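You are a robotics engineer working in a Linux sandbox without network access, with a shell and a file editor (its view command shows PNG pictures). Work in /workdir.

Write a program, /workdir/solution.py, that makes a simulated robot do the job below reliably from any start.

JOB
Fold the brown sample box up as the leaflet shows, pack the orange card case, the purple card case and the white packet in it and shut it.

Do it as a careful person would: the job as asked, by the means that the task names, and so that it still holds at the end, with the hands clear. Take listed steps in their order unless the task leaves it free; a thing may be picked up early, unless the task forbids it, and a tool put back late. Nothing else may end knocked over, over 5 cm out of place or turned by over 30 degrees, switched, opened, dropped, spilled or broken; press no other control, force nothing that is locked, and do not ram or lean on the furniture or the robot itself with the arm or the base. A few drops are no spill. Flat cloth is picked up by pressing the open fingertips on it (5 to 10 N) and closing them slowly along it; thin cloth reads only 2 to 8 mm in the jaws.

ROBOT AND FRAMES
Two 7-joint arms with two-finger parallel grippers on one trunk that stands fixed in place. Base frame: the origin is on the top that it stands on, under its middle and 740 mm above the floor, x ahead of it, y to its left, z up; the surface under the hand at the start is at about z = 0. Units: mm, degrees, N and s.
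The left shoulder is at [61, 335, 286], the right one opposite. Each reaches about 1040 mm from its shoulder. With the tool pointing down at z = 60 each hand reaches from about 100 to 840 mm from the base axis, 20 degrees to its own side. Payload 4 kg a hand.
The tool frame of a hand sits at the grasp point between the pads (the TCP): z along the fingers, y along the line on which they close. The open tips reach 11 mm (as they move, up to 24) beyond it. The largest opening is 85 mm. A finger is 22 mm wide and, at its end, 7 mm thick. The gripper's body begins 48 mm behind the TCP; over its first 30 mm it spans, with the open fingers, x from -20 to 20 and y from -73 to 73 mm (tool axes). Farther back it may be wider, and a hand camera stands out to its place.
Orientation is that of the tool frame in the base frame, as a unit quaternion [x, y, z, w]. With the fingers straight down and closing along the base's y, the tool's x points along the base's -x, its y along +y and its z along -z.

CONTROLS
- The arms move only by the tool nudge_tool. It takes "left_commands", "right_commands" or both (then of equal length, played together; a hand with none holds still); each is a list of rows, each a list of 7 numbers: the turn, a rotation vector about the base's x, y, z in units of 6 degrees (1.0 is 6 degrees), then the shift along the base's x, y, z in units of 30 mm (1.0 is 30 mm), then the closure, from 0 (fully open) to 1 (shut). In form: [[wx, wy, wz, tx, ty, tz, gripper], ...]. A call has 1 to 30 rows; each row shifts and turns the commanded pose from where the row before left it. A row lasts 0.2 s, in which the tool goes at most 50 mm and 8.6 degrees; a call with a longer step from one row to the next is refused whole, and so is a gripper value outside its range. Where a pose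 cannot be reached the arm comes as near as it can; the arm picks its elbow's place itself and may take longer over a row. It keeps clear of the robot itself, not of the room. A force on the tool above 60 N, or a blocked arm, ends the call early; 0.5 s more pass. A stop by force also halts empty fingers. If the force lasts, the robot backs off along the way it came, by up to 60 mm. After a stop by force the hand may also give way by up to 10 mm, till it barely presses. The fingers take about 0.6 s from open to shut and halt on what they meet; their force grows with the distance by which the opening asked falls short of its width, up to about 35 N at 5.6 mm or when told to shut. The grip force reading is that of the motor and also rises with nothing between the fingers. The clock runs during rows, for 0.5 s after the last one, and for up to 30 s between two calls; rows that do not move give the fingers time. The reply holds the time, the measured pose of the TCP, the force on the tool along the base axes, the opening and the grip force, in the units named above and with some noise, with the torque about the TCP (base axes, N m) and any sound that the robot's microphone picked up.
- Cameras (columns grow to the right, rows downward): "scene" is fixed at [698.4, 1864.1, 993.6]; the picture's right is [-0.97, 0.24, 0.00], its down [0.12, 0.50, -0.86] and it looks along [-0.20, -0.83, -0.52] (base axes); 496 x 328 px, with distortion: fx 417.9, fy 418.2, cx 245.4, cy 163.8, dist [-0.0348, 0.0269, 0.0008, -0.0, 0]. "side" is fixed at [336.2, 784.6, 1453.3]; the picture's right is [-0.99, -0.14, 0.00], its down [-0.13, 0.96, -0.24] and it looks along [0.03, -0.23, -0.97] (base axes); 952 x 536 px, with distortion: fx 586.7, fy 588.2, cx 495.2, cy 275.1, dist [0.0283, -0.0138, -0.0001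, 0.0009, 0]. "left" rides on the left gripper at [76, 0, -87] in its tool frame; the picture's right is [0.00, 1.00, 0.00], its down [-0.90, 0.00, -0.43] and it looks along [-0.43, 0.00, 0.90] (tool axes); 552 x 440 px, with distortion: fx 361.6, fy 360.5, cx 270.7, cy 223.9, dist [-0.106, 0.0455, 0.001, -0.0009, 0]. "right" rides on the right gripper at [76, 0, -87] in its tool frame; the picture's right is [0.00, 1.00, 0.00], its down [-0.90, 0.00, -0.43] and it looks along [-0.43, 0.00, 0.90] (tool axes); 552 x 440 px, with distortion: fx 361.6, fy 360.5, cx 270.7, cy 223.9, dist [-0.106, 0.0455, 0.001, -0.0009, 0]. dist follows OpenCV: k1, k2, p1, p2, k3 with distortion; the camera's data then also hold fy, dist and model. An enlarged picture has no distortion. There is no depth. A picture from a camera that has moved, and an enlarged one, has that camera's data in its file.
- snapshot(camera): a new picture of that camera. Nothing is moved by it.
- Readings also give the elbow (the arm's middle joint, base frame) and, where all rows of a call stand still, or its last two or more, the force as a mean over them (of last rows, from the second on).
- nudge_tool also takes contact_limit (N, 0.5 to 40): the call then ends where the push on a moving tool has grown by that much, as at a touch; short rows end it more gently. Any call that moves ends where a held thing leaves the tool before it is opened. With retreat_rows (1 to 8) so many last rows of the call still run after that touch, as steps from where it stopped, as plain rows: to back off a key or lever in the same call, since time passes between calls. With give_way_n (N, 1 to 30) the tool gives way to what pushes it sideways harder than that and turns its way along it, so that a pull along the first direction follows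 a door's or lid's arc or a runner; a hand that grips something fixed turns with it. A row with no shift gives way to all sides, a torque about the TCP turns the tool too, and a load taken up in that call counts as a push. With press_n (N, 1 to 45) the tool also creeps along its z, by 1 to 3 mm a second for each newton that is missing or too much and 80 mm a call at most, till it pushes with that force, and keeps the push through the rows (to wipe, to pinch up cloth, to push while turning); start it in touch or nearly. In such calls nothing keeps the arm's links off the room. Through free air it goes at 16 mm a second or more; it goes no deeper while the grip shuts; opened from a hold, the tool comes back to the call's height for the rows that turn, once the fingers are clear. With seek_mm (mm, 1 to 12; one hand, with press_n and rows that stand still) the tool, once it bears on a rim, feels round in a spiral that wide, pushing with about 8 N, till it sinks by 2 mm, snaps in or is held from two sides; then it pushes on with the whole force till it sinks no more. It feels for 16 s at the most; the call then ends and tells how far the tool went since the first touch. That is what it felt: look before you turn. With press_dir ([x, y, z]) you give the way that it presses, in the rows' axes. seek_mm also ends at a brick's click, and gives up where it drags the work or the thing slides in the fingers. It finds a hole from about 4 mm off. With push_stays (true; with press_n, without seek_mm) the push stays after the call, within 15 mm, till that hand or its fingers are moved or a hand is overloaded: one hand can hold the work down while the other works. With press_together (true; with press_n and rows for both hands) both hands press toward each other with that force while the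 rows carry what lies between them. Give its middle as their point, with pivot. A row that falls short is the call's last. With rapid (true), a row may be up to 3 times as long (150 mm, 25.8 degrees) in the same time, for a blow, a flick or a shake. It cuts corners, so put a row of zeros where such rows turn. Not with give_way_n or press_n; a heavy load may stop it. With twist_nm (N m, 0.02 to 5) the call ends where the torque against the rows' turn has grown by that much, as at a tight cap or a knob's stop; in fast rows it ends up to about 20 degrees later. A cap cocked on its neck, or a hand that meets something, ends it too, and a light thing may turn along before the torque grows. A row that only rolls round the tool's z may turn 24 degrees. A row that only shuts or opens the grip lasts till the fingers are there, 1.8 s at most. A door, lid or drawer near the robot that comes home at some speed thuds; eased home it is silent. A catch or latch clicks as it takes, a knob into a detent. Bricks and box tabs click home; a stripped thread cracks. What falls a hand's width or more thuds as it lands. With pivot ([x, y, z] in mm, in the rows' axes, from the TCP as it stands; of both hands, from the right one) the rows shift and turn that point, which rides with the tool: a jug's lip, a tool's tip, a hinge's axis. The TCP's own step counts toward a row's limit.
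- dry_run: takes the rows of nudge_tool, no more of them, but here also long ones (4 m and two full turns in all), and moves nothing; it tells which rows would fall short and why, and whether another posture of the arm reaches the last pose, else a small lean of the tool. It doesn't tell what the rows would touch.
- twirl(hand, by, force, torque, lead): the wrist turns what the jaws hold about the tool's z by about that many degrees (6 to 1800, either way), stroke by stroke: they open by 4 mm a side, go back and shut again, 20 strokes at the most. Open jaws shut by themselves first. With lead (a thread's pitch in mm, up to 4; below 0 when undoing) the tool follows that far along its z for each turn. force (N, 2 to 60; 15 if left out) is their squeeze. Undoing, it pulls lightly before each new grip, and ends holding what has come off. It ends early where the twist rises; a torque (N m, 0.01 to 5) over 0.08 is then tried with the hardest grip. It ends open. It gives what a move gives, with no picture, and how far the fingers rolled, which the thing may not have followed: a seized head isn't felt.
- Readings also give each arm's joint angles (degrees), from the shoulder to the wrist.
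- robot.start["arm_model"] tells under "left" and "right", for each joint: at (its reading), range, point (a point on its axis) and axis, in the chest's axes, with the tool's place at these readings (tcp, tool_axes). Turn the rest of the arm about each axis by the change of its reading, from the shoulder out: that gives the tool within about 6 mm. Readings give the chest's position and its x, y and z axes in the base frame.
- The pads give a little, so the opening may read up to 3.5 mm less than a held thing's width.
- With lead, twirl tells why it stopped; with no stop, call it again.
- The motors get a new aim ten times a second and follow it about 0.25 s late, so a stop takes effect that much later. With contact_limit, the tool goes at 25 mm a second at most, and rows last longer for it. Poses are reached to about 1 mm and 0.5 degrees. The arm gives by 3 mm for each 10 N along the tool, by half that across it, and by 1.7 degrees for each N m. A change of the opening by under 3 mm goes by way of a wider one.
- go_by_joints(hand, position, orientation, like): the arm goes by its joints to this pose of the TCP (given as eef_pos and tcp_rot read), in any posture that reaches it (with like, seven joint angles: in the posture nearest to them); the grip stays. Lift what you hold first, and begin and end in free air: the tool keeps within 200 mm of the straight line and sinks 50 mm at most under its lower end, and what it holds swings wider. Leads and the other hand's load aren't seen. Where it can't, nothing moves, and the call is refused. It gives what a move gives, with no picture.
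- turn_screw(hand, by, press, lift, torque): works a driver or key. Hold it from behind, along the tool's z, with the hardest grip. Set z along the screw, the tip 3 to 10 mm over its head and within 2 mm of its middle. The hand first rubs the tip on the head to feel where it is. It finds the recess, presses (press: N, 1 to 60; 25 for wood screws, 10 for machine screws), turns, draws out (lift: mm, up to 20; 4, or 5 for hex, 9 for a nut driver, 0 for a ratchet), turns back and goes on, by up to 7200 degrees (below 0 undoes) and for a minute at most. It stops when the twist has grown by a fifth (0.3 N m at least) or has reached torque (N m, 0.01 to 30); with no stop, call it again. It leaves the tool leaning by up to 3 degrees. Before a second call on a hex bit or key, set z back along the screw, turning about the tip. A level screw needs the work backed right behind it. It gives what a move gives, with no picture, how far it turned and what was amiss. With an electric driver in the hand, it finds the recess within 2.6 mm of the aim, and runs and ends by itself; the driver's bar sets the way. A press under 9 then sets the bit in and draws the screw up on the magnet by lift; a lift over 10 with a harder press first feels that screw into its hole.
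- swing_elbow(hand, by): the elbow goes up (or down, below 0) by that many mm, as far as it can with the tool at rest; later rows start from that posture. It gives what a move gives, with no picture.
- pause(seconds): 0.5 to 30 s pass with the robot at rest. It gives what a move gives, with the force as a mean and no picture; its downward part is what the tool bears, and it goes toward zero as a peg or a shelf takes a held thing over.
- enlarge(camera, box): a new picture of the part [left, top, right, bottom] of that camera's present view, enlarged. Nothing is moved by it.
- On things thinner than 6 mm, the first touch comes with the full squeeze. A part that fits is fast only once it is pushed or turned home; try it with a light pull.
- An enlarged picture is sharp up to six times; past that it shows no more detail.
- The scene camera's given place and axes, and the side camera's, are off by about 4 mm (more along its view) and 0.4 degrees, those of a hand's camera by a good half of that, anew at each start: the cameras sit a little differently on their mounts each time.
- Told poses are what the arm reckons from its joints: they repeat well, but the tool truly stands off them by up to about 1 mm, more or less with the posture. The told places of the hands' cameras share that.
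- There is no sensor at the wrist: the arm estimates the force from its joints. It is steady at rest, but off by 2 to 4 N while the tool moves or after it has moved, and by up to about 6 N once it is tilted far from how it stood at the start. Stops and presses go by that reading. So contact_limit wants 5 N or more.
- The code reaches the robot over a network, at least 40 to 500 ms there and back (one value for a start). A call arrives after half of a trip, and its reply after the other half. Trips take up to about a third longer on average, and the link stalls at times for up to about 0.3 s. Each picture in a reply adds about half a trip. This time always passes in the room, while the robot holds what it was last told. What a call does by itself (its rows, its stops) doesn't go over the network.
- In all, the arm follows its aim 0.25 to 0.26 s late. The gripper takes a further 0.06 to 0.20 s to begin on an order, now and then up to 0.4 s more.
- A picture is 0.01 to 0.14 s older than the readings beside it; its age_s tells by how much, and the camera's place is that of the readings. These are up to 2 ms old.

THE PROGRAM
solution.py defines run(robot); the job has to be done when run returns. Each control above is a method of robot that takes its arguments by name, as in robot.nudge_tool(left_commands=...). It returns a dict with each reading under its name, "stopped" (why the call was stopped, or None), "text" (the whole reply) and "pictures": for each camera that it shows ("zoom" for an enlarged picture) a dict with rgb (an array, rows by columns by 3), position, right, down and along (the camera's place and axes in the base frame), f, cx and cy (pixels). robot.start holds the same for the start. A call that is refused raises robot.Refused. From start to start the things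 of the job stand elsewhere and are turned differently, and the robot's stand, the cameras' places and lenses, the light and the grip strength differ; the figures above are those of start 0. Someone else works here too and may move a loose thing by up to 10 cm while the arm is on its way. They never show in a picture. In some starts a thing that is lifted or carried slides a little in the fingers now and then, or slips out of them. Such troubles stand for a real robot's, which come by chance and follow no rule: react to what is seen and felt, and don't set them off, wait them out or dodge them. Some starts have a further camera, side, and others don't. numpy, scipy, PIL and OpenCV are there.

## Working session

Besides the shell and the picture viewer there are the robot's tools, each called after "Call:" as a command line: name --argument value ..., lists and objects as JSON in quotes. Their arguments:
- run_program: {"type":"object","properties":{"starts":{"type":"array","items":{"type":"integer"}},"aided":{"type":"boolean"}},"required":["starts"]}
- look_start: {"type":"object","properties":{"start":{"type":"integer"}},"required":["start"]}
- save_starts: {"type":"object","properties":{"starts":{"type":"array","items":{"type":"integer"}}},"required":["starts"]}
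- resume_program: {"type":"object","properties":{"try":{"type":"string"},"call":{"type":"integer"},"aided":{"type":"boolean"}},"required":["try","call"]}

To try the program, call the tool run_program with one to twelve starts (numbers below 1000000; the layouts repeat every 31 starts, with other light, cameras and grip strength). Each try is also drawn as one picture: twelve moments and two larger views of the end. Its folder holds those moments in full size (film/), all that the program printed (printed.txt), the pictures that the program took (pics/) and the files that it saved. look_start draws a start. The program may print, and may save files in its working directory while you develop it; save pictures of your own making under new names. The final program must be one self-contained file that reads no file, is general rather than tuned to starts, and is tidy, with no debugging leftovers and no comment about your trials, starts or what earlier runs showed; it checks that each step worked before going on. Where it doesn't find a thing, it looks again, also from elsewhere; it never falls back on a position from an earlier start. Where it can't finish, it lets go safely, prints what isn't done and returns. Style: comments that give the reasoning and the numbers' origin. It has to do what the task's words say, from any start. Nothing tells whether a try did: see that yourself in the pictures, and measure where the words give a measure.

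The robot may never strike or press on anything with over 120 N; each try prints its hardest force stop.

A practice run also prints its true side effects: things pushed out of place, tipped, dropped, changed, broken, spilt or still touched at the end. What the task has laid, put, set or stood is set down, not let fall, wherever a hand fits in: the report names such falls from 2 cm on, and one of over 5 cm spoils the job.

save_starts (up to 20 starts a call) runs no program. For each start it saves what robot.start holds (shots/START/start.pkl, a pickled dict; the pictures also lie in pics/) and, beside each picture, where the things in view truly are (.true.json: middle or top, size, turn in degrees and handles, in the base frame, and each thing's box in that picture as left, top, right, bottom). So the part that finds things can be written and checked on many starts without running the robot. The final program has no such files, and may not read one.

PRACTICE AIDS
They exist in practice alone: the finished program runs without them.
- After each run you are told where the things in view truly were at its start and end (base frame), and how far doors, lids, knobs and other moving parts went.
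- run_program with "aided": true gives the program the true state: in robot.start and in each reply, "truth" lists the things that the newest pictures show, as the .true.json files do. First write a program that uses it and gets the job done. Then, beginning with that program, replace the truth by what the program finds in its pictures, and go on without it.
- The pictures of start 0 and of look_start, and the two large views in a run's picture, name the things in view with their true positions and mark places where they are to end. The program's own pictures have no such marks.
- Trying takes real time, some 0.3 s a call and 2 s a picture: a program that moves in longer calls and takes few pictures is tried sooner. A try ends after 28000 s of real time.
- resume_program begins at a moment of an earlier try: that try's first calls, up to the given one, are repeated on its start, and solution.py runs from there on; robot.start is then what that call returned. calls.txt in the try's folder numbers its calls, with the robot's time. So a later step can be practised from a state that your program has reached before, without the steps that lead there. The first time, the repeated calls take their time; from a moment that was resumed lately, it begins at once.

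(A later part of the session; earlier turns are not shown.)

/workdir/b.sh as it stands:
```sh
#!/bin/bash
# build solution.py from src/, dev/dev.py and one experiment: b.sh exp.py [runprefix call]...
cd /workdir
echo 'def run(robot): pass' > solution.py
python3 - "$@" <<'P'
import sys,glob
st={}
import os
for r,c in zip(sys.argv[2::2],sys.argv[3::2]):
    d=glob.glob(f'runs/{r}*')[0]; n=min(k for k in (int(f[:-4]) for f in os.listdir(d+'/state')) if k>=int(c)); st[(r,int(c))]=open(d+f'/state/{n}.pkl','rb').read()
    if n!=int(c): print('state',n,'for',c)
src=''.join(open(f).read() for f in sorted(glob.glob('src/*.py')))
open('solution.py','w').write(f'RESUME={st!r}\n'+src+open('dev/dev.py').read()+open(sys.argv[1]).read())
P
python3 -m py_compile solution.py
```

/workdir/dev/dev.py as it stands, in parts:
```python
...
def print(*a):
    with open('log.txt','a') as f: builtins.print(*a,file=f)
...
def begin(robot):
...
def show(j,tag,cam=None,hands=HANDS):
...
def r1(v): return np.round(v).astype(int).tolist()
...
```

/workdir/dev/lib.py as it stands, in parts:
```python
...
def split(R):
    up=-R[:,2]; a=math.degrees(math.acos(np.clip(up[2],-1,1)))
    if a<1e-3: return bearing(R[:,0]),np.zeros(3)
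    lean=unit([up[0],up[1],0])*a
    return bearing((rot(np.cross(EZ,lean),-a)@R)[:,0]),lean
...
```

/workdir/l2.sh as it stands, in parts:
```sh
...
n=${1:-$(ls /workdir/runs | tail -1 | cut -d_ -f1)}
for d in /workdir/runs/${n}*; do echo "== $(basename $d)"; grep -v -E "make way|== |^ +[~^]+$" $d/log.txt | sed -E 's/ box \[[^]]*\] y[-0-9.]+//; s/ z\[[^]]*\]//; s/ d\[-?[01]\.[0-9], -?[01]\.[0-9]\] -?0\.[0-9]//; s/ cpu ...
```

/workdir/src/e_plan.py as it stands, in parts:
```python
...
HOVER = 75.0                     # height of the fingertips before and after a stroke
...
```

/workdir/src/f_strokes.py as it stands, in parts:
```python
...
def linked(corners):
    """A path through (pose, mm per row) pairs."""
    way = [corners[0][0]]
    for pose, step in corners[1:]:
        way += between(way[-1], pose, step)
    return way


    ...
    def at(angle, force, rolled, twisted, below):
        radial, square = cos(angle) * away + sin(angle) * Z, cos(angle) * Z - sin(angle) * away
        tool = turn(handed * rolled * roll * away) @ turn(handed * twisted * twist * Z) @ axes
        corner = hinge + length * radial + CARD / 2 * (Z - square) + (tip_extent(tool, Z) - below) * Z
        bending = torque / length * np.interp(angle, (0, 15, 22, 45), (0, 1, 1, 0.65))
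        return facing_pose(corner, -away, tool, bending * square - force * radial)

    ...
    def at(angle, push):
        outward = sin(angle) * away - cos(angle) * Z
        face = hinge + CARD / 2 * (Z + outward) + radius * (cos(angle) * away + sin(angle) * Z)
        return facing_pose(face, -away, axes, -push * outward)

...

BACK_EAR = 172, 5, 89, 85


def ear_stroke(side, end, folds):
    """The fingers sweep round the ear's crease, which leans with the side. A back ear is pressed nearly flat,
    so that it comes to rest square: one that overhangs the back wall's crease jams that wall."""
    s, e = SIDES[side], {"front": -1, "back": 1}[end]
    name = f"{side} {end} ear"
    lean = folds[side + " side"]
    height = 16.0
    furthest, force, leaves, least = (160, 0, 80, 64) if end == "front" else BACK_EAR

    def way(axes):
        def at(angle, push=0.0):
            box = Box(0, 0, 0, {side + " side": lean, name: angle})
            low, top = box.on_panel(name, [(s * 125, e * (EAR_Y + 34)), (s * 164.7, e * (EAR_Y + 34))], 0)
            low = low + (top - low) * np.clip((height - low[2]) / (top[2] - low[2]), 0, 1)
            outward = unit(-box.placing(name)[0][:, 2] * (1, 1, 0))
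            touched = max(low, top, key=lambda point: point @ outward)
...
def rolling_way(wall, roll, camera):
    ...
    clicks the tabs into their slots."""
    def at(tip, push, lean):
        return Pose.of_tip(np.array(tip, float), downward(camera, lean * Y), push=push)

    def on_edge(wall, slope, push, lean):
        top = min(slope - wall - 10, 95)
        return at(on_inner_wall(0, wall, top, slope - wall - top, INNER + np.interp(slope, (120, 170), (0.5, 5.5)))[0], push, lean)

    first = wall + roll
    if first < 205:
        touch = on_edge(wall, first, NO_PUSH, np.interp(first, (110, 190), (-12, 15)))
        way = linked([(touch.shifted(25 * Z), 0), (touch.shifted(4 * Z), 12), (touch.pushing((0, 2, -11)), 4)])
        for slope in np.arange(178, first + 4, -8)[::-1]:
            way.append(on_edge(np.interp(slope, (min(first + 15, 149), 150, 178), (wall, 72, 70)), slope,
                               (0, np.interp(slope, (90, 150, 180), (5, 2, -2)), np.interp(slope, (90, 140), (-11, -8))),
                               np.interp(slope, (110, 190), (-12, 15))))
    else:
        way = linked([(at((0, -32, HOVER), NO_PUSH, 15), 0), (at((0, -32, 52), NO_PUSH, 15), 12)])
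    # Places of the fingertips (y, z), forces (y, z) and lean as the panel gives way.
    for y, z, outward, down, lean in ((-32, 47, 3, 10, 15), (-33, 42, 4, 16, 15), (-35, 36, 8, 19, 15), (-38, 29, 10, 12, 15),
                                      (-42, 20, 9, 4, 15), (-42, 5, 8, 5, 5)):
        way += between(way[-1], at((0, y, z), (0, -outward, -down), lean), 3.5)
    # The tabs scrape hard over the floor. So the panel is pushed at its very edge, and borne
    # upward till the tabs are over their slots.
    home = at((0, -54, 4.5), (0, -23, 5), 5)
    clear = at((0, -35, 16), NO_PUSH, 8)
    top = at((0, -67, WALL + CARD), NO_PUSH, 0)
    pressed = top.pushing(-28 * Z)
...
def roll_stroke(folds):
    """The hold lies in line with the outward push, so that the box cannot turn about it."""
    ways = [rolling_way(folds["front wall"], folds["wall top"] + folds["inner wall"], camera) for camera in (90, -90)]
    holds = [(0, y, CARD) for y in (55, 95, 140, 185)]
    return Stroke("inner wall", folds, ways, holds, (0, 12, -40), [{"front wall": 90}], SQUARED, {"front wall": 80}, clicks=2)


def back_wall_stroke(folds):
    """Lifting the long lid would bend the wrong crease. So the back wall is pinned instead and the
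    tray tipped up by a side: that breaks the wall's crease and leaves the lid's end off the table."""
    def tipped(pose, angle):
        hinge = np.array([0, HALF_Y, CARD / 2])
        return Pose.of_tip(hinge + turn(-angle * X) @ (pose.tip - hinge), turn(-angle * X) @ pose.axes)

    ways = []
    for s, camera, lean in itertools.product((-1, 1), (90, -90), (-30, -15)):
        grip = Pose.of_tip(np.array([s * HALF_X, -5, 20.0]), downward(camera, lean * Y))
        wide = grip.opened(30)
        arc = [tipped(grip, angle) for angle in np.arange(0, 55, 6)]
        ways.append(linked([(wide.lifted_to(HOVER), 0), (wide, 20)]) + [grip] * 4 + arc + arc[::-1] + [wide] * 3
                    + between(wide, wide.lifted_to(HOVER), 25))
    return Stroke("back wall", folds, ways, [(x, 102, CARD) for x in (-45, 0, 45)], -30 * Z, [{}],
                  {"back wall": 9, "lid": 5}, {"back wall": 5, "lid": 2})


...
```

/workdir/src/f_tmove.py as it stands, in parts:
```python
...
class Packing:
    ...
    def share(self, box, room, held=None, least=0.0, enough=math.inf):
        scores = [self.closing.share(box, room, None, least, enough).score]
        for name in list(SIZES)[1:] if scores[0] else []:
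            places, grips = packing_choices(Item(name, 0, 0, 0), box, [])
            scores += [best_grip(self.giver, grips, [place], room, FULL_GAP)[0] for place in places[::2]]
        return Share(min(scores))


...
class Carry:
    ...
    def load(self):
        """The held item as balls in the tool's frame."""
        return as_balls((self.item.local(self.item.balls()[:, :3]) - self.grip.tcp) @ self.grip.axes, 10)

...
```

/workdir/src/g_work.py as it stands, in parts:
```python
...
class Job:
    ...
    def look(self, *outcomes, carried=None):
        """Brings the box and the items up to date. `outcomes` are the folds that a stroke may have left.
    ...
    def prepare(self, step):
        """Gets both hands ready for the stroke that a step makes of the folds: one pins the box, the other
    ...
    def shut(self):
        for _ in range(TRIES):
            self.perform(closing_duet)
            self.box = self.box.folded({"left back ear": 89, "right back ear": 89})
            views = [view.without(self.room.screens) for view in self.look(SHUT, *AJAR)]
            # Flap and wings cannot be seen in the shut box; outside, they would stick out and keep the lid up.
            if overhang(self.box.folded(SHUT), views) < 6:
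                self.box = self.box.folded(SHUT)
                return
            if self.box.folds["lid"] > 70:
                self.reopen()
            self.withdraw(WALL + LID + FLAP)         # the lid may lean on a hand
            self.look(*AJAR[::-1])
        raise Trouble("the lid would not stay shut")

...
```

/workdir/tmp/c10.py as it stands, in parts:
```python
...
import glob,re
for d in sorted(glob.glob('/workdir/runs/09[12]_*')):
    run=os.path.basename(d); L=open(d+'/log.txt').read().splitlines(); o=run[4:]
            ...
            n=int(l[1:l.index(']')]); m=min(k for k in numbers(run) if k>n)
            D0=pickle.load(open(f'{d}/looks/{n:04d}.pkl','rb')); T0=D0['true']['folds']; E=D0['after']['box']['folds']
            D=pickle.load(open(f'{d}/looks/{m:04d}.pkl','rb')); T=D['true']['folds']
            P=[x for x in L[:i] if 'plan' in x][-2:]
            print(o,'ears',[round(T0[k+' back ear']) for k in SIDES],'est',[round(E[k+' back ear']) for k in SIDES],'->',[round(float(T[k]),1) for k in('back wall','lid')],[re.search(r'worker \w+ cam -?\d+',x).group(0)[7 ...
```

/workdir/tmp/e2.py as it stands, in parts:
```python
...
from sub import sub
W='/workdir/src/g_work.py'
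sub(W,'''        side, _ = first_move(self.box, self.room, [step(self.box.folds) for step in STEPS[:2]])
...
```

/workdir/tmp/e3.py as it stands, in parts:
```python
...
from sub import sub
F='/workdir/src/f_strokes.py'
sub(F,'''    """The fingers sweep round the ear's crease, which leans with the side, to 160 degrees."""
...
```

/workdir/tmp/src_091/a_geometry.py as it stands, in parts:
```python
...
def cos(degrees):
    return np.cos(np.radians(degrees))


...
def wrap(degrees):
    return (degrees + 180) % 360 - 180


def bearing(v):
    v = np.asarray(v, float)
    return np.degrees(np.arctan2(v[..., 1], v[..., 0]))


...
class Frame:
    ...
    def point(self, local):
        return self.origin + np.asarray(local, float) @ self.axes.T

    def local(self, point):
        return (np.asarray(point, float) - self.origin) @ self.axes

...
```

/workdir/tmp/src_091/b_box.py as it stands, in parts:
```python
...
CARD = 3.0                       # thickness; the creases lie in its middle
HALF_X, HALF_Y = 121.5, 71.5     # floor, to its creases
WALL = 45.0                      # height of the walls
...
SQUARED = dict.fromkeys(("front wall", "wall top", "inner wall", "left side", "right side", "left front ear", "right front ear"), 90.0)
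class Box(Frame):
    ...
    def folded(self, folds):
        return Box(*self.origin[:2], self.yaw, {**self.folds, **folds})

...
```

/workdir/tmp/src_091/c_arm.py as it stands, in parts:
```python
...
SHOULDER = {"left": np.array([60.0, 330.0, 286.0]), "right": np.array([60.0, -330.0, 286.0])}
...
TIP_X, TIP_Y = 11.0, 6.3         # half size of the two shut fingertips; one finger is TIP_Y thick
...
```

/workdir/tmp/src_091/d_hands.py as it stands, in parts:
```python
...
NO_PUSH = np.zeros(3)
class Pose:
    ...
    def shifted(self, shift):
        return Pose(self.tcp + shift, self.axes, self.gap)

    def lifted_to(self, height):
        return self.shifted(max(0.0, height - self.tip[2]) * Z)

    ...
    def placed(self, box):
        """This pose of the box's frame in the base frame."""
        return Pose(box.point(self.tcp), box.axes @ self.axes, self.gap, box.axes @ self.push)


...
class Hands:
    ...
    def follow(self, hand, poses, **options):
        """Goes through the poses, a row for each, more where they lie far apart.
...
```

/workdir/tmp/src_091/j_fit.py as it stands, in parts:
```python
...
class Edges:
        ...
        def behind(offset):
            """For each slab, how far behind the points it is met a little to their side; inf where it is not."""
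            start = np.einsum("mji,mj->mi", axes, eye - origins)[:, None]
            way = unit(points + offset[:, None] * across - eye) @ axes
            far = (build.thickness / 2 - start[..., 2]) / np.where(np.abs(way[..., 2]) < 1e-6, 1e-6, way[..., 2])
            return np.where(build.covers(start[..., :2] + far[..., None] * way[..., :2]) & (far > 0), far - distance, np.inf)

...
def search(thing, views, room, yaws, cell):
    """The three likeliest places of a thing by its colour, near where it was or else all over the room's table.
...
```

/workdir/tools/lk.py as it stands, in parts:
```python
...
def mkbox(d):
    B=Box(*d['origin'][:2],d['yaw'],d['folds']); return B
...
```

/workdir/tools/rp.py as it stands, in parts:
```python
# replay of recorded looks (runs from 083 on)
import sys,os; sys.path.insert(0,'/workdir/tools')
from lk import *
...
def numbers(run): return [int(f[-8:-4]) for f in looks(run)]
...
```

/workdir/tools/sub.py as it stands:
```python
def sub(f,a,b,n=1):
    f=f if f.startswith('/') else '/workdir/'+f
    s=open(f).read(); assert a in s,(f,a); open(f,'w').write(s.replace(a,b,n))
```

Call:
resume_program --try "092_start110" --call 213 --aided true

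```text
start 110: the program ran to its end; ended at 523 s after 93 calls; force stops 0; side effects: samples back is still touched; picture: runs/095_start110/film.png
truly, at the start (base frame, mm): brown sample box middle [257.0, 13.0, 2.0], turned 168.0 degrees; orange card case middle [498.0, -321.0, 9.0], turned -63.0 degrees; brown sample box inside top [256.0, 12.0, 3.0], turned 168.0 degrees; purple card case middle [379.0, -474.0, 9.0], turned 141.0 degrees; white packet middle [294.0, -393.0, 10.0], turned -14.0 degrees; brown sample box left side middle [397.0, -17.0, 2.0], turned to 0.0 degrees (shut 90.0, open 0.0); brown sample box left front ear middle [418.0, 77.0, 2.0], turned to -0.0 degrees (shut 90.0, open 0.0); brown sample box left back ear middle [377.0, -109.0, 2.0], turned to 0.0 degrees (shut 90.0, open 0.0); brown sample box front wall middle [277.0, 106.0, 2.0], turned to -0.0 degrees (shut 90.0, open 0.0); brown sample box back wall middle [236.0, -79.0, 2.0], turned to -0.0 degrees (shut 90.0, open 0.0); brown sample box wall top middle [282.0, 131.0, 2.0], turned to -0.0 degrees (shut 90.0, open 0.0); brown sample box inner wall middle [288.0, 156.0, 2.0], turned to -0.0 degrees (shut 90.0, open 0.0); brown sample box left lid wing middle [348.0, -197.0, 2.0], turned to 0.0 degrees (shut 90.0, open 0.0); brown sample box lid middle [217.0, -166.0, 2.0], turned to -0.0 degrees (shut 90.0, open 0.0); brown sample box right side middle [116.0, 44.0, 2.0], turned to 0.0 degrees (shut 90.0, open 0.0); brown sample box right front ear middle [137.0, 139.0, 2.0], turned to -0.0 degrees (shut 90.0, open 0.0)
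truly, at the end (base frame, mm): brown sample box middle [421.0, -27.0, 10.0], turned -177.0 degrees; orange card case middle [516.0, -441.0, 9.0], turned -78.0 degrees; brown sample box inside top [422.0, -29.0, 12.0], turned -177.0 degrees; purple card case middle [379.0, -474.0, 9.0], turned 141.0 degrees; white packet middle [294.0, -393.0, 10.0], turned -14.0 degrees; brown sample box right back ear middle [329.0, -98.0, 24.0], turned to 99.5 degrees (shut 90.0, open 0.0); brown sample box back wall middle [426.0, -121.0, 2.0], turned to 7.2 degrees (shut 90.0, open 0.0); brown sample box left side middle [543.0, -25.0, 33.0], turned to 89.8 degrees (shut 90.0, open 0.0); brown sample box left front ear middle [511.0, 42.0, 41.0], turned to 89.6 degrees (shut 90.0, open 0.0); brown sample box lid middle [430.0, -210.0, 2.0], turned to 0.2 degrees (shut 90.0, open 0.0); brown sample box left back ear middle [521.0, -89.0, 25.0], turned to 99.2 degrees (shut 90.0, open 0.0); brown sample box right side middle [301.0, -36.0, 33.0], turned to 91.7 degrees (shut 90.0, open 0.0); brown sample box right lid wing middle [296.0, -219.0, 2.0], turned to 0.2 degrees (shut 90.0, open 0.0); brown sample box wall top middle [419.0, 35.0, 64.0], turned to 87.3 degrees (shut 90.0, open 0.0); brown sample box inner wall middle [419.0, 34.0, 42.0], turned to 91.8 degrees (shut 90.0, open 0.0); brown sample box front wall middle [418.0, 41.0, 42.0], turned to 89.4 degrees (shut 90.0, open 0.0)
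truly, parts that move: brown sample box left side turns from 90 (shut) to 0 (open) degrees: 0 at the start, 0 to 90.3 on the way, 89.8 at the end; brown sample box left front ear turns from 90 (shut) to 0 (open) degrees: -0 at the start, -0 to 89.6 on the way, 89.6 at the end; brown sample box left back ear turns from 90 (shut) to 0 (open) degrees: 0 at the start, 0 to 172 on the way, 99.2 at the end; brown sample box front wall turns from 90 (shut) to 0 (open) degrees: -0 at the start, -0 to 89.4 on the way, 89.4 at the end; brown sample box back wall turns from 90 (shut) to 0 (open) degrees: -0 at the start, -0.4 to 52.3 on the way, 7.2 at the end; brown sample box wall top turns from 90 (shut) to 0 (open) degrees: -0 at the start, -0 to 87.4 on the way, 87.3 at the end; brown sample box inner wall turns from 90 (shut) to 0 (open) degrees: -0 at the start, -0 to 91.8 on the way, 91.8 at the end; brown sample box left lid wing turns from 90 (shut) to 0 (open) degrees: 0 at the start, 0 to 0.3 on the way, 0.3 at the end
```

```bash
cd /workdir; d=$(ls -d runs/* | tail -1); echo $d; sed -E 's/ t=[0-9]+//; s/ (FW|WT|IW|LS|RS|LFE|RFE)=[-0-9]+//g' $d/log.txt | cut -c1-200
```

```text
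runs/095_start110
resume ('092_start110', 213)
[213] == step 6
[214]    make way right
[223] look d[0.3, -0.2] 0.1 box [420.1, -26.1] y-176.9 LBE=78 RBE=81 cpu 0
[228] look d[-0.1, -0.1] -0.0 box [420.1, -26.1] y-176.9  f[2, 0, 33] cpu 0
[228]    plan left back ear 34 worker right cam 180 hold [35, -25, 3] z[0.0, 0.0, -1.0] cpu 1
[231] 19 aim [-90.0, 50.0, 16.0] None box [420.4, -26.4] y-177.0 LBE=149 RBE=84 | l [34.9, -25.9, 3.3] f[2, 0, 34] | r [-92.2, 47.5, 17.4] f[0, 0, 0]
[233] 21 aim [-98.0, 40.0, 16.0] None box [420.4, -26.4] y-177.0 LBE=168 RBE=84 | l [34.9, -25.9, 3.3] f[2, 0, 34] | r [-102.0, 38.7, 17.5] f[1, -1, 2]
[235] 23 aim [-104.0, 36.0, 16.0] None box [420.4, -26.4] y-177.0 LBE=172 RBE=84 | l [34.9, -25.9, 3.3] f[2, 0, 34] | r [-104.9, 37.6, 17.7] f[5, 2, 4]
[237] 25 aim [-104.0, 36.0, 16.0] None box [420.6, -26.4] y-177.0 LBE=172 RBE=84 | l [34.8, -25.9, 3.3] f[2, 0, 34] | r [-105.1, 37.7, 17.7] f[5, 1, 4]
[239] done box [420.6, -26.4] y-177.0 LBE=100 RBE=84 | l [34.8, -25.9, 3.3] f[2, 0, 34] | r [-96.4, 93.3, 75.8] f[0, -1, 0]
[243] look d[-0.0, -0.0] 0.0 box [420.2, -26.0] y-176.9 RBE=81 f[2, 0, 34] cpu 1
[243] == step 7
[250] look d[-0.3, 0.1] -0.0 box [420.5, -26.1] y-176.9  cpu 0
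[255] look d[-0.1, -0.0] -0.0 box [420.6, -26.1] y-176.9  f[3, -1, 27] cpu 0
[255]    plan right back ear 31 worker left cam 135 hold [-60, 160, 6] z[0.17, -0.17, -0.97] cpu 1
[258] 19 aim [90.0, 49.0, 16.0] None box [420.5, -26.4] y-177.0 LBE=100 RBE=147 | l [92.0, 46.5, 14.6] f[0, 2, 2] | r [-59.0, 160.3, 4.2] f[3, -1, 28]
[260] 21 aim [98.0, 40.0, 16.0] None box [420.6, -26.4] y-177.0 LBE=100 RBE=166 | l [99.7, 39.0, 15.0] f[0, 3, 2] | r [-59.0, 160.3, 4.2] f[3, -1, 27]
[262] 23 aim [103.0, 36.0, 16.0] None box [420.6, -26.4] y-177.0 LBE=100 RBE=172 | l [103.0, 37.2, 15.6] f[-5, 6, 1] | r [-59.0, 160.3, 4.2] f[3, -1, 27]
[264] 25 aim [103.0, 36.0, 16.0] None box [420.6, -26.4] y-177.0 LBE=100 RBE=172 | l [103.1, 37.1, 15.6] f[-5, 5, 1] | r [-59.0, 160.3, 4.2] f[3, -1, 27]
[266] done box [420.6, -26.4] y-177.0 LBE=100 RBE=100 | l [94.7, 92.0, 74.8] f[0, 3, 3] | r [-59.0, 160.3, 4.2] f[2, -1, 26]
[270] look d[0.1, -0.1] -0.0 box [420.5, -26.0] y-177.0 LBE=97 f[2, -1, 26] cpu 1
[270] == step 7
[273]    make way left
[280] look d[-0.5, 0.4] -0.1 box [421.0, -26.3] y-177.0  cpu 0
[285] look d[-0.3, -0.1] -0.0 box [421.3, -26.2] y-177.0  f[1, 3, 32] cpu 0
[285]    plan back wall 21 worker right cam -90 hold [45, 102, 11] z[-0.64, 0.0, -0.77] cpu 1
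[288] 12 aim [-122.0, 4.0, 43.0] None box [420.3, -26.6] y-177.0 TILT17 BW=17 LBE=100 RBE=100 | l [45.2, 101.1, 8.7] f[1, 3, 32] | r [-120.8, 4.6, 42.2] f[1, -2, -1] g2.8
[290] 14 aim [-122.0, 14.0, 56.0] None box [420.3, -26.6] y-177.0 TILT29 BW=29 LBE=100 RBE=100 | l [45.2, 101.1, 8.7] f[2, 3, 32] | r [-121.2, 14.3, 55.3] f[3, -3, -2] g2.8
[292] 16 aim [-121.0, 27.0, 66.0] None box [421.3, -26.6] y-177.0 TILT41 BW=41 LBE=99 RBE=104 | l [45.1, 101.1, 8.7] f[2, 3, 32] | r [-120.8, 26.7, 65.8] f[3, -1, 0] g2.8
[294] 18 aim [-122.0, 42.0, 74.0] None box [421.3, -26.6] y-177.0 TILT52 BW=52 LBE=99 RBE=121 | l [45.3, 101.4, 8.7] f[0, 5, 32] | r [-121.3, 41.7, 73.8] f[4, -5, 0] g2.8
[296] 20 aim [-121.0, 34.0, 71.0] None box [421.3, -26.6] y-177.0 TILT47 BW=47 LBE=99 RBE=110 | l [45.3, 101.4, 8.7] f[0, 4, 32] | r [-121.3, 34.9, 70.5] f[1, 0, -1] g2.8
[298] done box [421.3, -26.6] y-177.0 TILT7 BW=7 LBE=99 RBE=100 | l [45.4, 101.5, 8.7] f[1, 4, 31] | r [-121.4, -5.1, 75.6] f[0, -1, 1] g30.0
[302] look d[-0.6, 0.8] -0.4 box [421.9, -26.9] y-177.4 f[1, 4, 31] cpu 1
```

```bash
cd /workdir; cat > tmp/e4.py <<'E'
import sys; sys.path.insert(0,'/workdir/tools')
from sub import sub
F='/workdir/src/f_strokes.py'
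sub(F,'''BACK_EAR = 172, 5, 89, 85


''','')
sub(F,'else BACK_EAR','else (166, 4, 90, 83)')
sub(F,'''{"back wall": 9, "lid": 5}, {"back wall": 5, "lid": 2})''','''{"back wall": 9, "lid": 3}, {"back wall": 5})''')
sub('/workdir/src/g_work.py','''            self.box = self.box.folded({"left back ear": 89, "right back ear": 89})
''','')
E
python3 tmp/e4.py
cat > tmp/c11.py <<'E'
import sys; sys.path.insert(0,'/workdir/tools')
from rp import *
import glob,re
K=('front wall','wall top','inner wall','left side','right side','left front ear','right front ear')
for d in sorted(glob.glob('/workdir/runs/09[12]_*')):
    run=os.path.basename(d); L=open(d+'/log.txt').read().splitlines(); o=run[4:]; c=0
    for i,l in enumerate(L):
        if 'plan inner wall' in l or ('plan' in l and 'hold [0, ' in l and any('== inner wall' in x for x in L[max(0,i-6):i])):
            n=int(l[1:l.index(']')]); m=min(k for k in numbers(run) if k>n)
            D0=pickle.load(open(f'{d}/looks/{n:04d}.pkl','rb')); T0=D0['true']['folds']; E=D0['after']['box']['folds']
            D=pickle.load(open(f'{d}/looks/{m:04d}.pkl','rb')); T=D['true']['folds']; B=mkbox(D0['after']['box']); e=B.local(D0['true']['origin'])
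            w=l.split('worker ')[1].split()[0]
            print(o,n,re.search(r'worker \w+ cam -?\d+',l).group(0)[7:],'r%.0f b%.0f'%(np.linalg.norm((B.point((0,-50,0))-SHOULDER[w])[:2]),wrap(bearing(B.point((0,-50,0))-SHOULDER[w])-B.yaw-90)),[round(T0[k]) for k in K],'est',[round(E[k]) for k in K[:3]],e[:2].round(1),'->',[round(T[k]) for k in K]); c+=1
            if c>2: break
E
timeout 300 python3 tmp/c11.py; cd tools; python3 rp.py 092_start113 231
```

```text
start63 288 right cam 90 r623 b-16 [47, 26, 1, 80, 80, 80, 81] est [49, 24, 1] [0.1 0.6] -> [89, 87, 92, 90, 90, 90, 90]
start64 184 right cam 90 r693 b-79 [46, 26, 1, 83, 80, 81, 80] est [46, 27, 0] [0.5 0.2] -> [89, 87, 92, 90, 90, 90, 90]
start66 159 left cam 90 r439 b80 [48, 30, 6, 82, 82, 82, 82] est [49, 28, -1] [-1.5  0.7] -> [36, 30, 6, 81, 82, 82, 82]
start66 172 left cam 90 r439 b80 [36, 30, 6, 83, 83, 82, 82] est [29, 108, 90] [-1.2  0.7] -> [36, 30, 6, 81, 82, 82, 82]
start66 185 left cam 90 r439 b80 [36, 30, 6, 83, 83, 82, 82] est [29, 108, 90] [-1.   0.8] -> [36, 30, 6, 81, 82, 82, 82]
start67 171 left cam 90 r370 b58 [47, 26, 1, 80, 80, 80, 80] est [47, 26, 1] [-0.2  0.3] -> [89, 88, 91, 89, 90, 90, 90]
start70 203 right cam -90 r456 b-118 [49, 22, 1, 74, 75, 80, 80] est [46, 28, 1] [0.4 0.8] -> [89, 88, 91, 90, 90, 90, 90]
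start71 217 left cam 90 r438 b79 [47, 26, 1, 80, 80, 82, 82] est [48, 25, 1] [0.2 0.6] -> [89, 88, 91, 90, 90, 90, 90]
start77 270 right cam -90 r697 b-83 [47, 28, 1, 80, 85, 82, 83] est [45, 31, 2] [-0.3  0.7] -> [89, 88, 91, 89, 90, 90, 90]
start78 226 left cam -90 r407 b72 [47, 26, 1, 80, 80, 81, 82] est [45, 30, 2] [ 0.5 -0. ] -> [89, 87, 92, 89, 90, 90, 90]
start81 139 right cam 90 r626 b-15 [47, 26, 1, 80, 79, 80, 78] est [48, 26, 0] [-0.2  0.6] -> [89, 86, 93, 89, 90, 90, 90]
start84 187 left cam 90 r439 b80 [47, 26, 1, 80, 80, 81, 83] est [47, 26, 1] [0.4 0.4] -> [89, 87, 92, 89, 90, 90, 90]
start89 224 right cam 90 r625 b-13 [47, 26, 1, 81, 81, 81, 82] est [48, 26, 0] [-0.6  0.3] -> [89, 87, 92, 90, 90, 90, 90]
start100 263 left cam -90 r483 b83 [47, 26, 1, 79, 81, 83, 80] est [45, 31, 2] [-0.1 -0.3] -> [89, 88, 91, 89, 90, 90, 90]
start103 170 right cam -90 r456 b-118 [48, 25, 1, 80, 79, 81, 79] est [46, 29, 1] [0.1 0.1] -> [89, 88, 91, 90, 90, 90, 90]
start104 197 right cam -90 r456 b-118 [48, 24, 1, 78, 77, 80, 78] est [46, 28, 1] [0.1 1. ] -> [89, 88, 91, 90, 90, 90, 90]
start106 161 left cam -90 r445 b75 [48, 26, 1, 78, 80, 81, 82] est [45, 30, 1] [-0.3  0.3] -> [89, 88, 91, 89, 90, 90, 90]
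start110 155 left cam 90 r470 b46 [47, 26, 1, 80, 80, 80, 81] est [47, 27, 0] [0.1 0.5] -> [89, 87, 92, 89, 90, 90, 90]
start111 202 right cam -90 r476 b-119 [48, 24, 1, 79, 76, 80, 80] est [46, 28, 2] [-0.3  0.4] -> [89, 88, 91, 90, 89, 90, 90]
start113 224 right cam 90 r650 b-49 [46, 25, 1, 80, 84, 80, 82] est [47, 25, 0] [0.3 0.2] -> [50, 46, 62, 84, 84, 83, 83]
start113 237 right cam 90 r650 b-49 [50, 46, 62, 85, 84, 83, 83] est [49, 51, 57] [0.3 0.1] -> [39, 46, 62, 85, 85, 81, 82]
start113 250 right cam 90 r650 b-49 [39, 46, 62, 85, 85, 81, 82] est [39, 49, 61] [ 0.3 -0.4] -> [39, 46, 62, 85, 84, 81, 82]
start114 226 left cam 90 r391 b69 [47, 26, 1, 80, 81, 79, 82] est [47, 25, 2] [-0.9  0.5] -> [89, 86, 93, 90, 90, 90, 90]
start116 164 left cam -90 r442 b81 [45, 22, 9, 80, 80, 81, 81] est [43, 33, 2] [0.6 0.6] -> [89, 85, 94, 89, 90, 90, 90]
start117 258 right cam -90 r483 b-125 [48, 26, 1, 79, 80, 78, 81] est [46, 29, 2] [-0.2  0.2] -> [89, 88, 91, 90, 90, 90, 90]
start66 161 left cam -90 r440 b81 [45, 25, 6, 81, 82, 82, 82] est [43, 34, 2] [-1.5  0.6] -> [89, 86, 93, 89, 90, 90, 90]
start76 252 left cam 90 r448 b28 [45, 26, 1, 81, 86, 79, 83] est [46, 26, 0] [0.3 0.5] -> [89, 87, 92, 90, 90, 90, 90]
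['brown sample box', 'purple card case', 'orange card case', 'white packet'] False [{'FW': 51, 'WT': 21, 'IW': 0, 'LS': 80, 'RS': 81, 'LFE': 80, 'RFE': 82}, {'FW': 90, 'WT': 90, 'IW': 90, 'LS': 90, 'RS': 90, 'LFE': 90, 'RFE': 90}]
missing [] 3.411973537
FW=49 WT=50 IW=58 LS=84 LFE=90/83 LBE=-34 RS=84 RFE=90/83 RBE=-33
{'FW': '4/5', 'IW': '56/57', 'BW': '19/19', 'LID': '5/6', 'FL': '52/53', 'LS': '14/14', 'LBE': '15/27', 'LW': '35/35', 'RS': '30/30', 'RBE': '15/21', 'RW': '26/27'}
```

View /workdir/tmp/m.png

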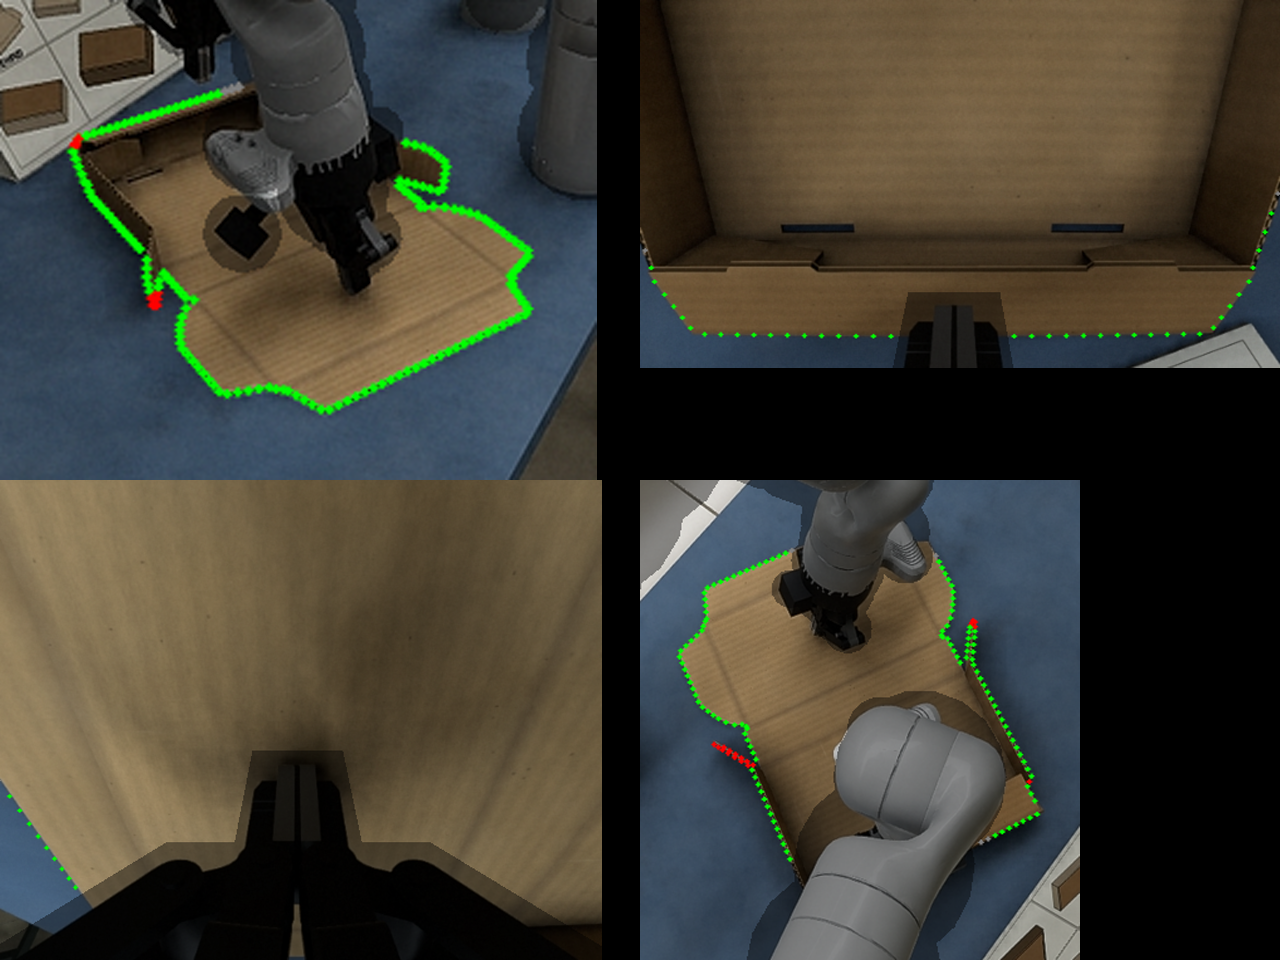

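```bash
cd /workdir; cat > tmp/e5.py <<'E'
import sys; sys.path.insert(0,'/workdir/tools')
from sub import sub
F='/workdir/src/f_strokes.py'
sub(F,'''    first = wall + roll
    if first < 205:
        touch''','''    def behind(wall, height, inward):
        return at((0, -HALF_Y - WALL * cos(wall) - CARD / 2 - TIP_X, height), (0, inward, 0), 0)

    first = wall + roll
    if roll < 70:
        touch''')
sub(F,'''    else:
        way = linked([(at((0, -32, HOVER), NO_PUSH, 15), 0), (at((0, -32, 52), NO_PUSH, 15), 12)])
''','''    else:
        # A roll that has sprung back stands like a hook. The wall is pushed up from outside, and
        # the fingers ride over its top, pressing hard enough for their friction to keep it there.
        beside = behind(wall, 20, 0).shifted(-12 * Y)
        way = linked([(beside.lifted_to(HOVER), 0), (beside, 20), (behind(max(wall, 82), 30, 8), 6), (behind(max(wall, 82), 46, 8), 5),
                      (at((0, -82, 51), (0, 8, -8), 0), 3), (at((0, -70, 52), (0, 8, -15), 3), 4), (at((0, -48, 49), (0, 6, -14), 12), 4)])
''')
E
python3 tmp/e5.py; cat > dev/t3.py <<'E'
LIMIT=1500
def steps(j,w,way,lo,hi,n=2):
    H=j.hands; H.follow(w,way[:lo]); hi=min(hi,len(way))
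    for i in range(lo,hi,n):
        r=H.follow(w,way[i:min(i+n,hi)]); p=way[i:min(i+n,hi)][-1]
        show(j,f"{i+n} aim {j.box.local(p.tip).round().tolist()} p{r1(p.push@j.box.axes)} lead{np.linalg.norm(H.lead[w]):.0f} {r}",hands=[w])
    H.follow(w,way[hi:]); show(j,'done','side')
def main(robot):
    j=begin(robot); H=j.hands; Job.settle=lambda j,u:None
    u=roll_stroke(j.box.folds); plan=u.share(j.box,j.room,j.held); way=[p.placed(j.box) for p in plan.legs[0]]
    print(plan.worker,len(way))
    if TRACE: show(j,'ready','right'); steps(j,plan.worker,way,10,70)
    else: H.follow(plan.worker,way); show(j,'done','side')
    if H.clicks>1: return
    j.look({k:u.folds[k] for k in SQUARED},SQUARED)
    u,plan=j.prepare(roll_stroke); way=[p.placed(j.box) for p in plan.legs[0]]; show(j,'ready','right')
    steps(j,plan.worker,way,5,75,3)
TRACE=False
E
./b.sh dev/t3.py 092_start113 224
```

```text
(no output)
```

Call:
resume_program --try "092_start113" --call 224 --aided true

```text
start 113: the program ran to its end; ended at 376 s after 8 calls; force stops 0; side effects: samples lid is still touched; picture: runs/096_start113/film.png
truly, at the start (base frame, mm): brown sample box middle [293.0, 392.0, 2.0], turned -141.0 degrees; orange card case middle [445.0, 657.0, 9.0], turned -14.0 degrees; brown sample box inside top [294.0, 390.0, 3.0], turned -141.0 degrees; purple card case middle [672.0, 292.0, 9.0], turned -179.0 degrees; white packet middle [621.0, 541.0, 10.0], turned -128.0 degrees; leaflet middle [495.0, -3.0, 133.0], turned -136.0 degrees; brown sample box right lid wing middle [305.0, 163.0, 2.0], turned to 0.0 degrees (shut 90.0, open 0.0); brown sample box lid flap middle [461.0, 183.0, 2.0], turned to 0.0 degrees (shut 90.0, open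 0.0); brown sample box left side middle [405.0, 482.0, 2.0], turned to 0.0 degrees (shut 90.0, open 0.0); brown sample box lid middle [408.0, 249.0, 2.0], turned to -0.0 degrees (shut 90.0, open 0.0); brown sample box left front ear middle [344.0, 557.0, 2.0], turned to -0.0 degrees (shut 90.0, open 0.0); brown sample box left back ear middle [464.0, 409.0, 2.0], turned to 0.0 degrees (shut 90.0, open 0.0); brown sample box right back ear middle [240.0, 228.0, 2.0], turned to 0.0 degrees (shut 90.0, open 0.0); brown sample box back wall middle [352.0, 318.0, 2.0], turned to -0.0 degrees (shut 90.0, open 0.0); brown sample box left lid wing middle [514.0, 331.0, 2.0], turned to 0.0 degrees (shut 90.0, open 0.0); brown sample box front wall middle [234.0, 465.0, 2.0], turned to -0.0 degrees (shut 90.0, open 0.0)
truly, at the end (base frame, mm): brown sample box middle [381.0, 273.0, 2.0], turned 18.0 degrees; orange card case middle [480.0, 752.0, 9.0], turned -13.0 degrees; brown sample box inside top [380.0, 275.0, 3.0], turned 18.0 degrees; purple card case middle [672.0, 292.0, 9.0], turned -179.0 degrees; white packet middle [690.0, 611.0, 10.0], turned -123.0 degrees; brown sample box lid middle [324.0, 447.0, 1.0], turned to 0.3 degrees (shut 90.0, open 0.0); brown sample box wall top middle [402.0, 208.0, 47.0], turned to 87.1 degrees (shut 90.0, open 0.0); brown sample box inner wall middle [401.0, 212.0, 25.0], turned to 92.0 degrees (shut 90.0, open 0.0); brown sample box front wall middle [403.0, 205.0, 24.0], turned to 89.3 degrees (shut 90.0, open 0.0); brown sample box lid flap middle [297.0, 528.0, 1.0], turned to 0.2 degrees (shut 90.0, open 0.0); brown sample box back wall middle [351.0, 363.0, 2.0], turned to -0.4 degrees (shut 90.0, open 0.0); brown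 sample box right front ear middle [491.0, 237.0, 24.0], turned to 89.6 degrees (shut 90.0, open 0.0); brown sample box left front ear middle [314.0, 179.0, 24.0], turned to 89.6 degrees (shut 90.0, open 0.0); brown sample box right lid wing middle [450.0, 492.0, 2.0], turned to 0.3 degrees (shut 90.0, open 0.0); brown sample box left lid wing middle [196.0, 408.0, 2.0], turned to 0.3 degrees (shut 90.0, open 0.0); brown sample box right back ear middle [481.0, 401.0, 24.0], turned to -32.6 degrees (shut 90.0, open 0.0)
truly, parts that move: brown sample box right lid wing turns from 90 (shut) to 0 (open) degrees: 0 at the start, 0 to 0.3 on the way, 0.3 at the end; brown sample box lid flap turns from 90 (shut) to 0 (open) degrees: 0 at the start, 0 to 0.2 on the way, 0.2 at the end; brown sample box left side turns from 90 (shut) to 0 (open) degrees: 0 at the start, 0 to 147.9 on the way, 90.1 at the end; brown sample box lid turns from 90 (shut) to 0 (open) degrees: -0 at the start, -0.1 to 0.3 on the way, 0.3 at the end; brown sample box left front ear turns from 90 (shut) to 0 (open) degrees: -0 at the start, -33.5 to 142.8 on the way, 89.6 at the end; brown sample box left back ear turns from 90 (shut) to 0 (open) degrees: 0 at the start, -33.8 to 0.1 on the way, -33.7 at the end; brown sample box right back ear turns from 90 (shut) to 0 (open) degrees: 0 at the start, -33 to 0.2 on the way, -32.6 at the end; brown sample box back wall turns from 90 (shut) to 0 (open) degrees: -0 at the start, -0.4 to 0.2 on the way, -0.4 at the end
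```

```bash
cd /workdir; d=$(ls -d runs/* | tail -1); echo $d; sed -E 's/ t=[0-9]+//; s/ (LBE|RBE)=[-0-9]+//g' $d/log.txt | cut -c1-200
```

```text
runs/096_start113
resume ('092_start113', 224)
right 76
   TEXT 227 heard: click, click
[228] done box [381.0, 273.0] y17.9 FW=89 WT=87 IW=92 LFE=90 RFE=90 | l [-0.3, 184.7, 5.5] f[0, -15, 41] | r [0.4, -67.6, 85.9] f[0, 0, 0]
```

```bash
cd /workdir; wc -l src/*; cat b.sh; cat dev/t3.py; cat dev/f1.py
```

```text
   110 src/a_geometry.py
   178 src/b_box.py
   159 src/c_arm.py
   216 src/d_hands.py
   171 src/e_plan.py
   345 src/f_strokes.py
   269 src/f_tmove.py
   472 src/g_work.py
   110 src/h_view.py
    99 src/i_room.py
   218 src/j_fit.py
   134 src/k_eyes.py
  2481 total
#!/bin/bash
# build solution.py from src/, dev/dev.py and one experiment: b.sh exp.py [runprefix call]...
cd /workdir
echo 'def run(robot): pass' > solution.py
python3 - "$@" <<'P'
import sys,glob
st={}
import os
for r,c in zip(sys.argv[2::2],sys.argv[3::2]):
    d=glob.glob(f'runs/{r}*')[0]; n=min(k for k in (int(f[:-4]) for f in os.listdir(d+'/state')) if k>=int(c)); st[(r,int(c))]=open(d+f'/state/{n}.pkl','rb').read()
    if n!=int(c): print('state',n,'for',c)
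src=''.join(open(f).read() for f in sorted(glob.glob('src/*.py')))
open('solution.py','w').write(f'RESUME={st!r}\n'+src+open('dev/dev.py').read()+open(sys.argv[1]).read())
P
python3 -m py_compile solution.py
LIMIT=1500
def steps(j,w,way,lo,hi,n=2):
    H=j.hands; H.follow(w,way[:lo]); hi=min(hi,len(way))
    for i in range(lo,hi,n):
        r=H.follow(w,way[i:min(i+n,hi)]); p=way[i:min(i+n,hi)][-1]
        show(j,f"{i+n} aim {j.box.local(p.tip).round().tolist()} p{r1(p.push@j.box.axes)} lead{np.linalg.norm(H.lead[w]):.0f} {r}",hands=[w])
    H.follow(w,way[hi:]); show(j,'done','side')
def main(robot):
    j=begin(robot); H=j.hands; Job.settle=lambda j,u:None
    u=roll_stroke(j.box.folds); plan=u.share(j.box,j.room,j.held); way=[p.placed(j.box) for p in plan.legs[0]]
    print(plan.worker,len(way))
    if TRACE: show(j,'ready','right'); steps(j,plan.worker,way,10,70)
    else: H.follow(plan.worker,way); show(j,'done','side')
    if H.clicks>1: return
    j.look({k:u.folds[k] for k in SQUARED},SQUARED)
    u,plan=j.prepare(roll_stroke); way=[p.placed(j.box) for p in plan.legs[0]]; show(j,'ready','right')
    steps(j,plan.worker,way,5,75,3)
TRACE=False
LIMIT=5400
def main(robot):
    try: real_run(robot)
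    finally: print('cpu',time.process_time())
```

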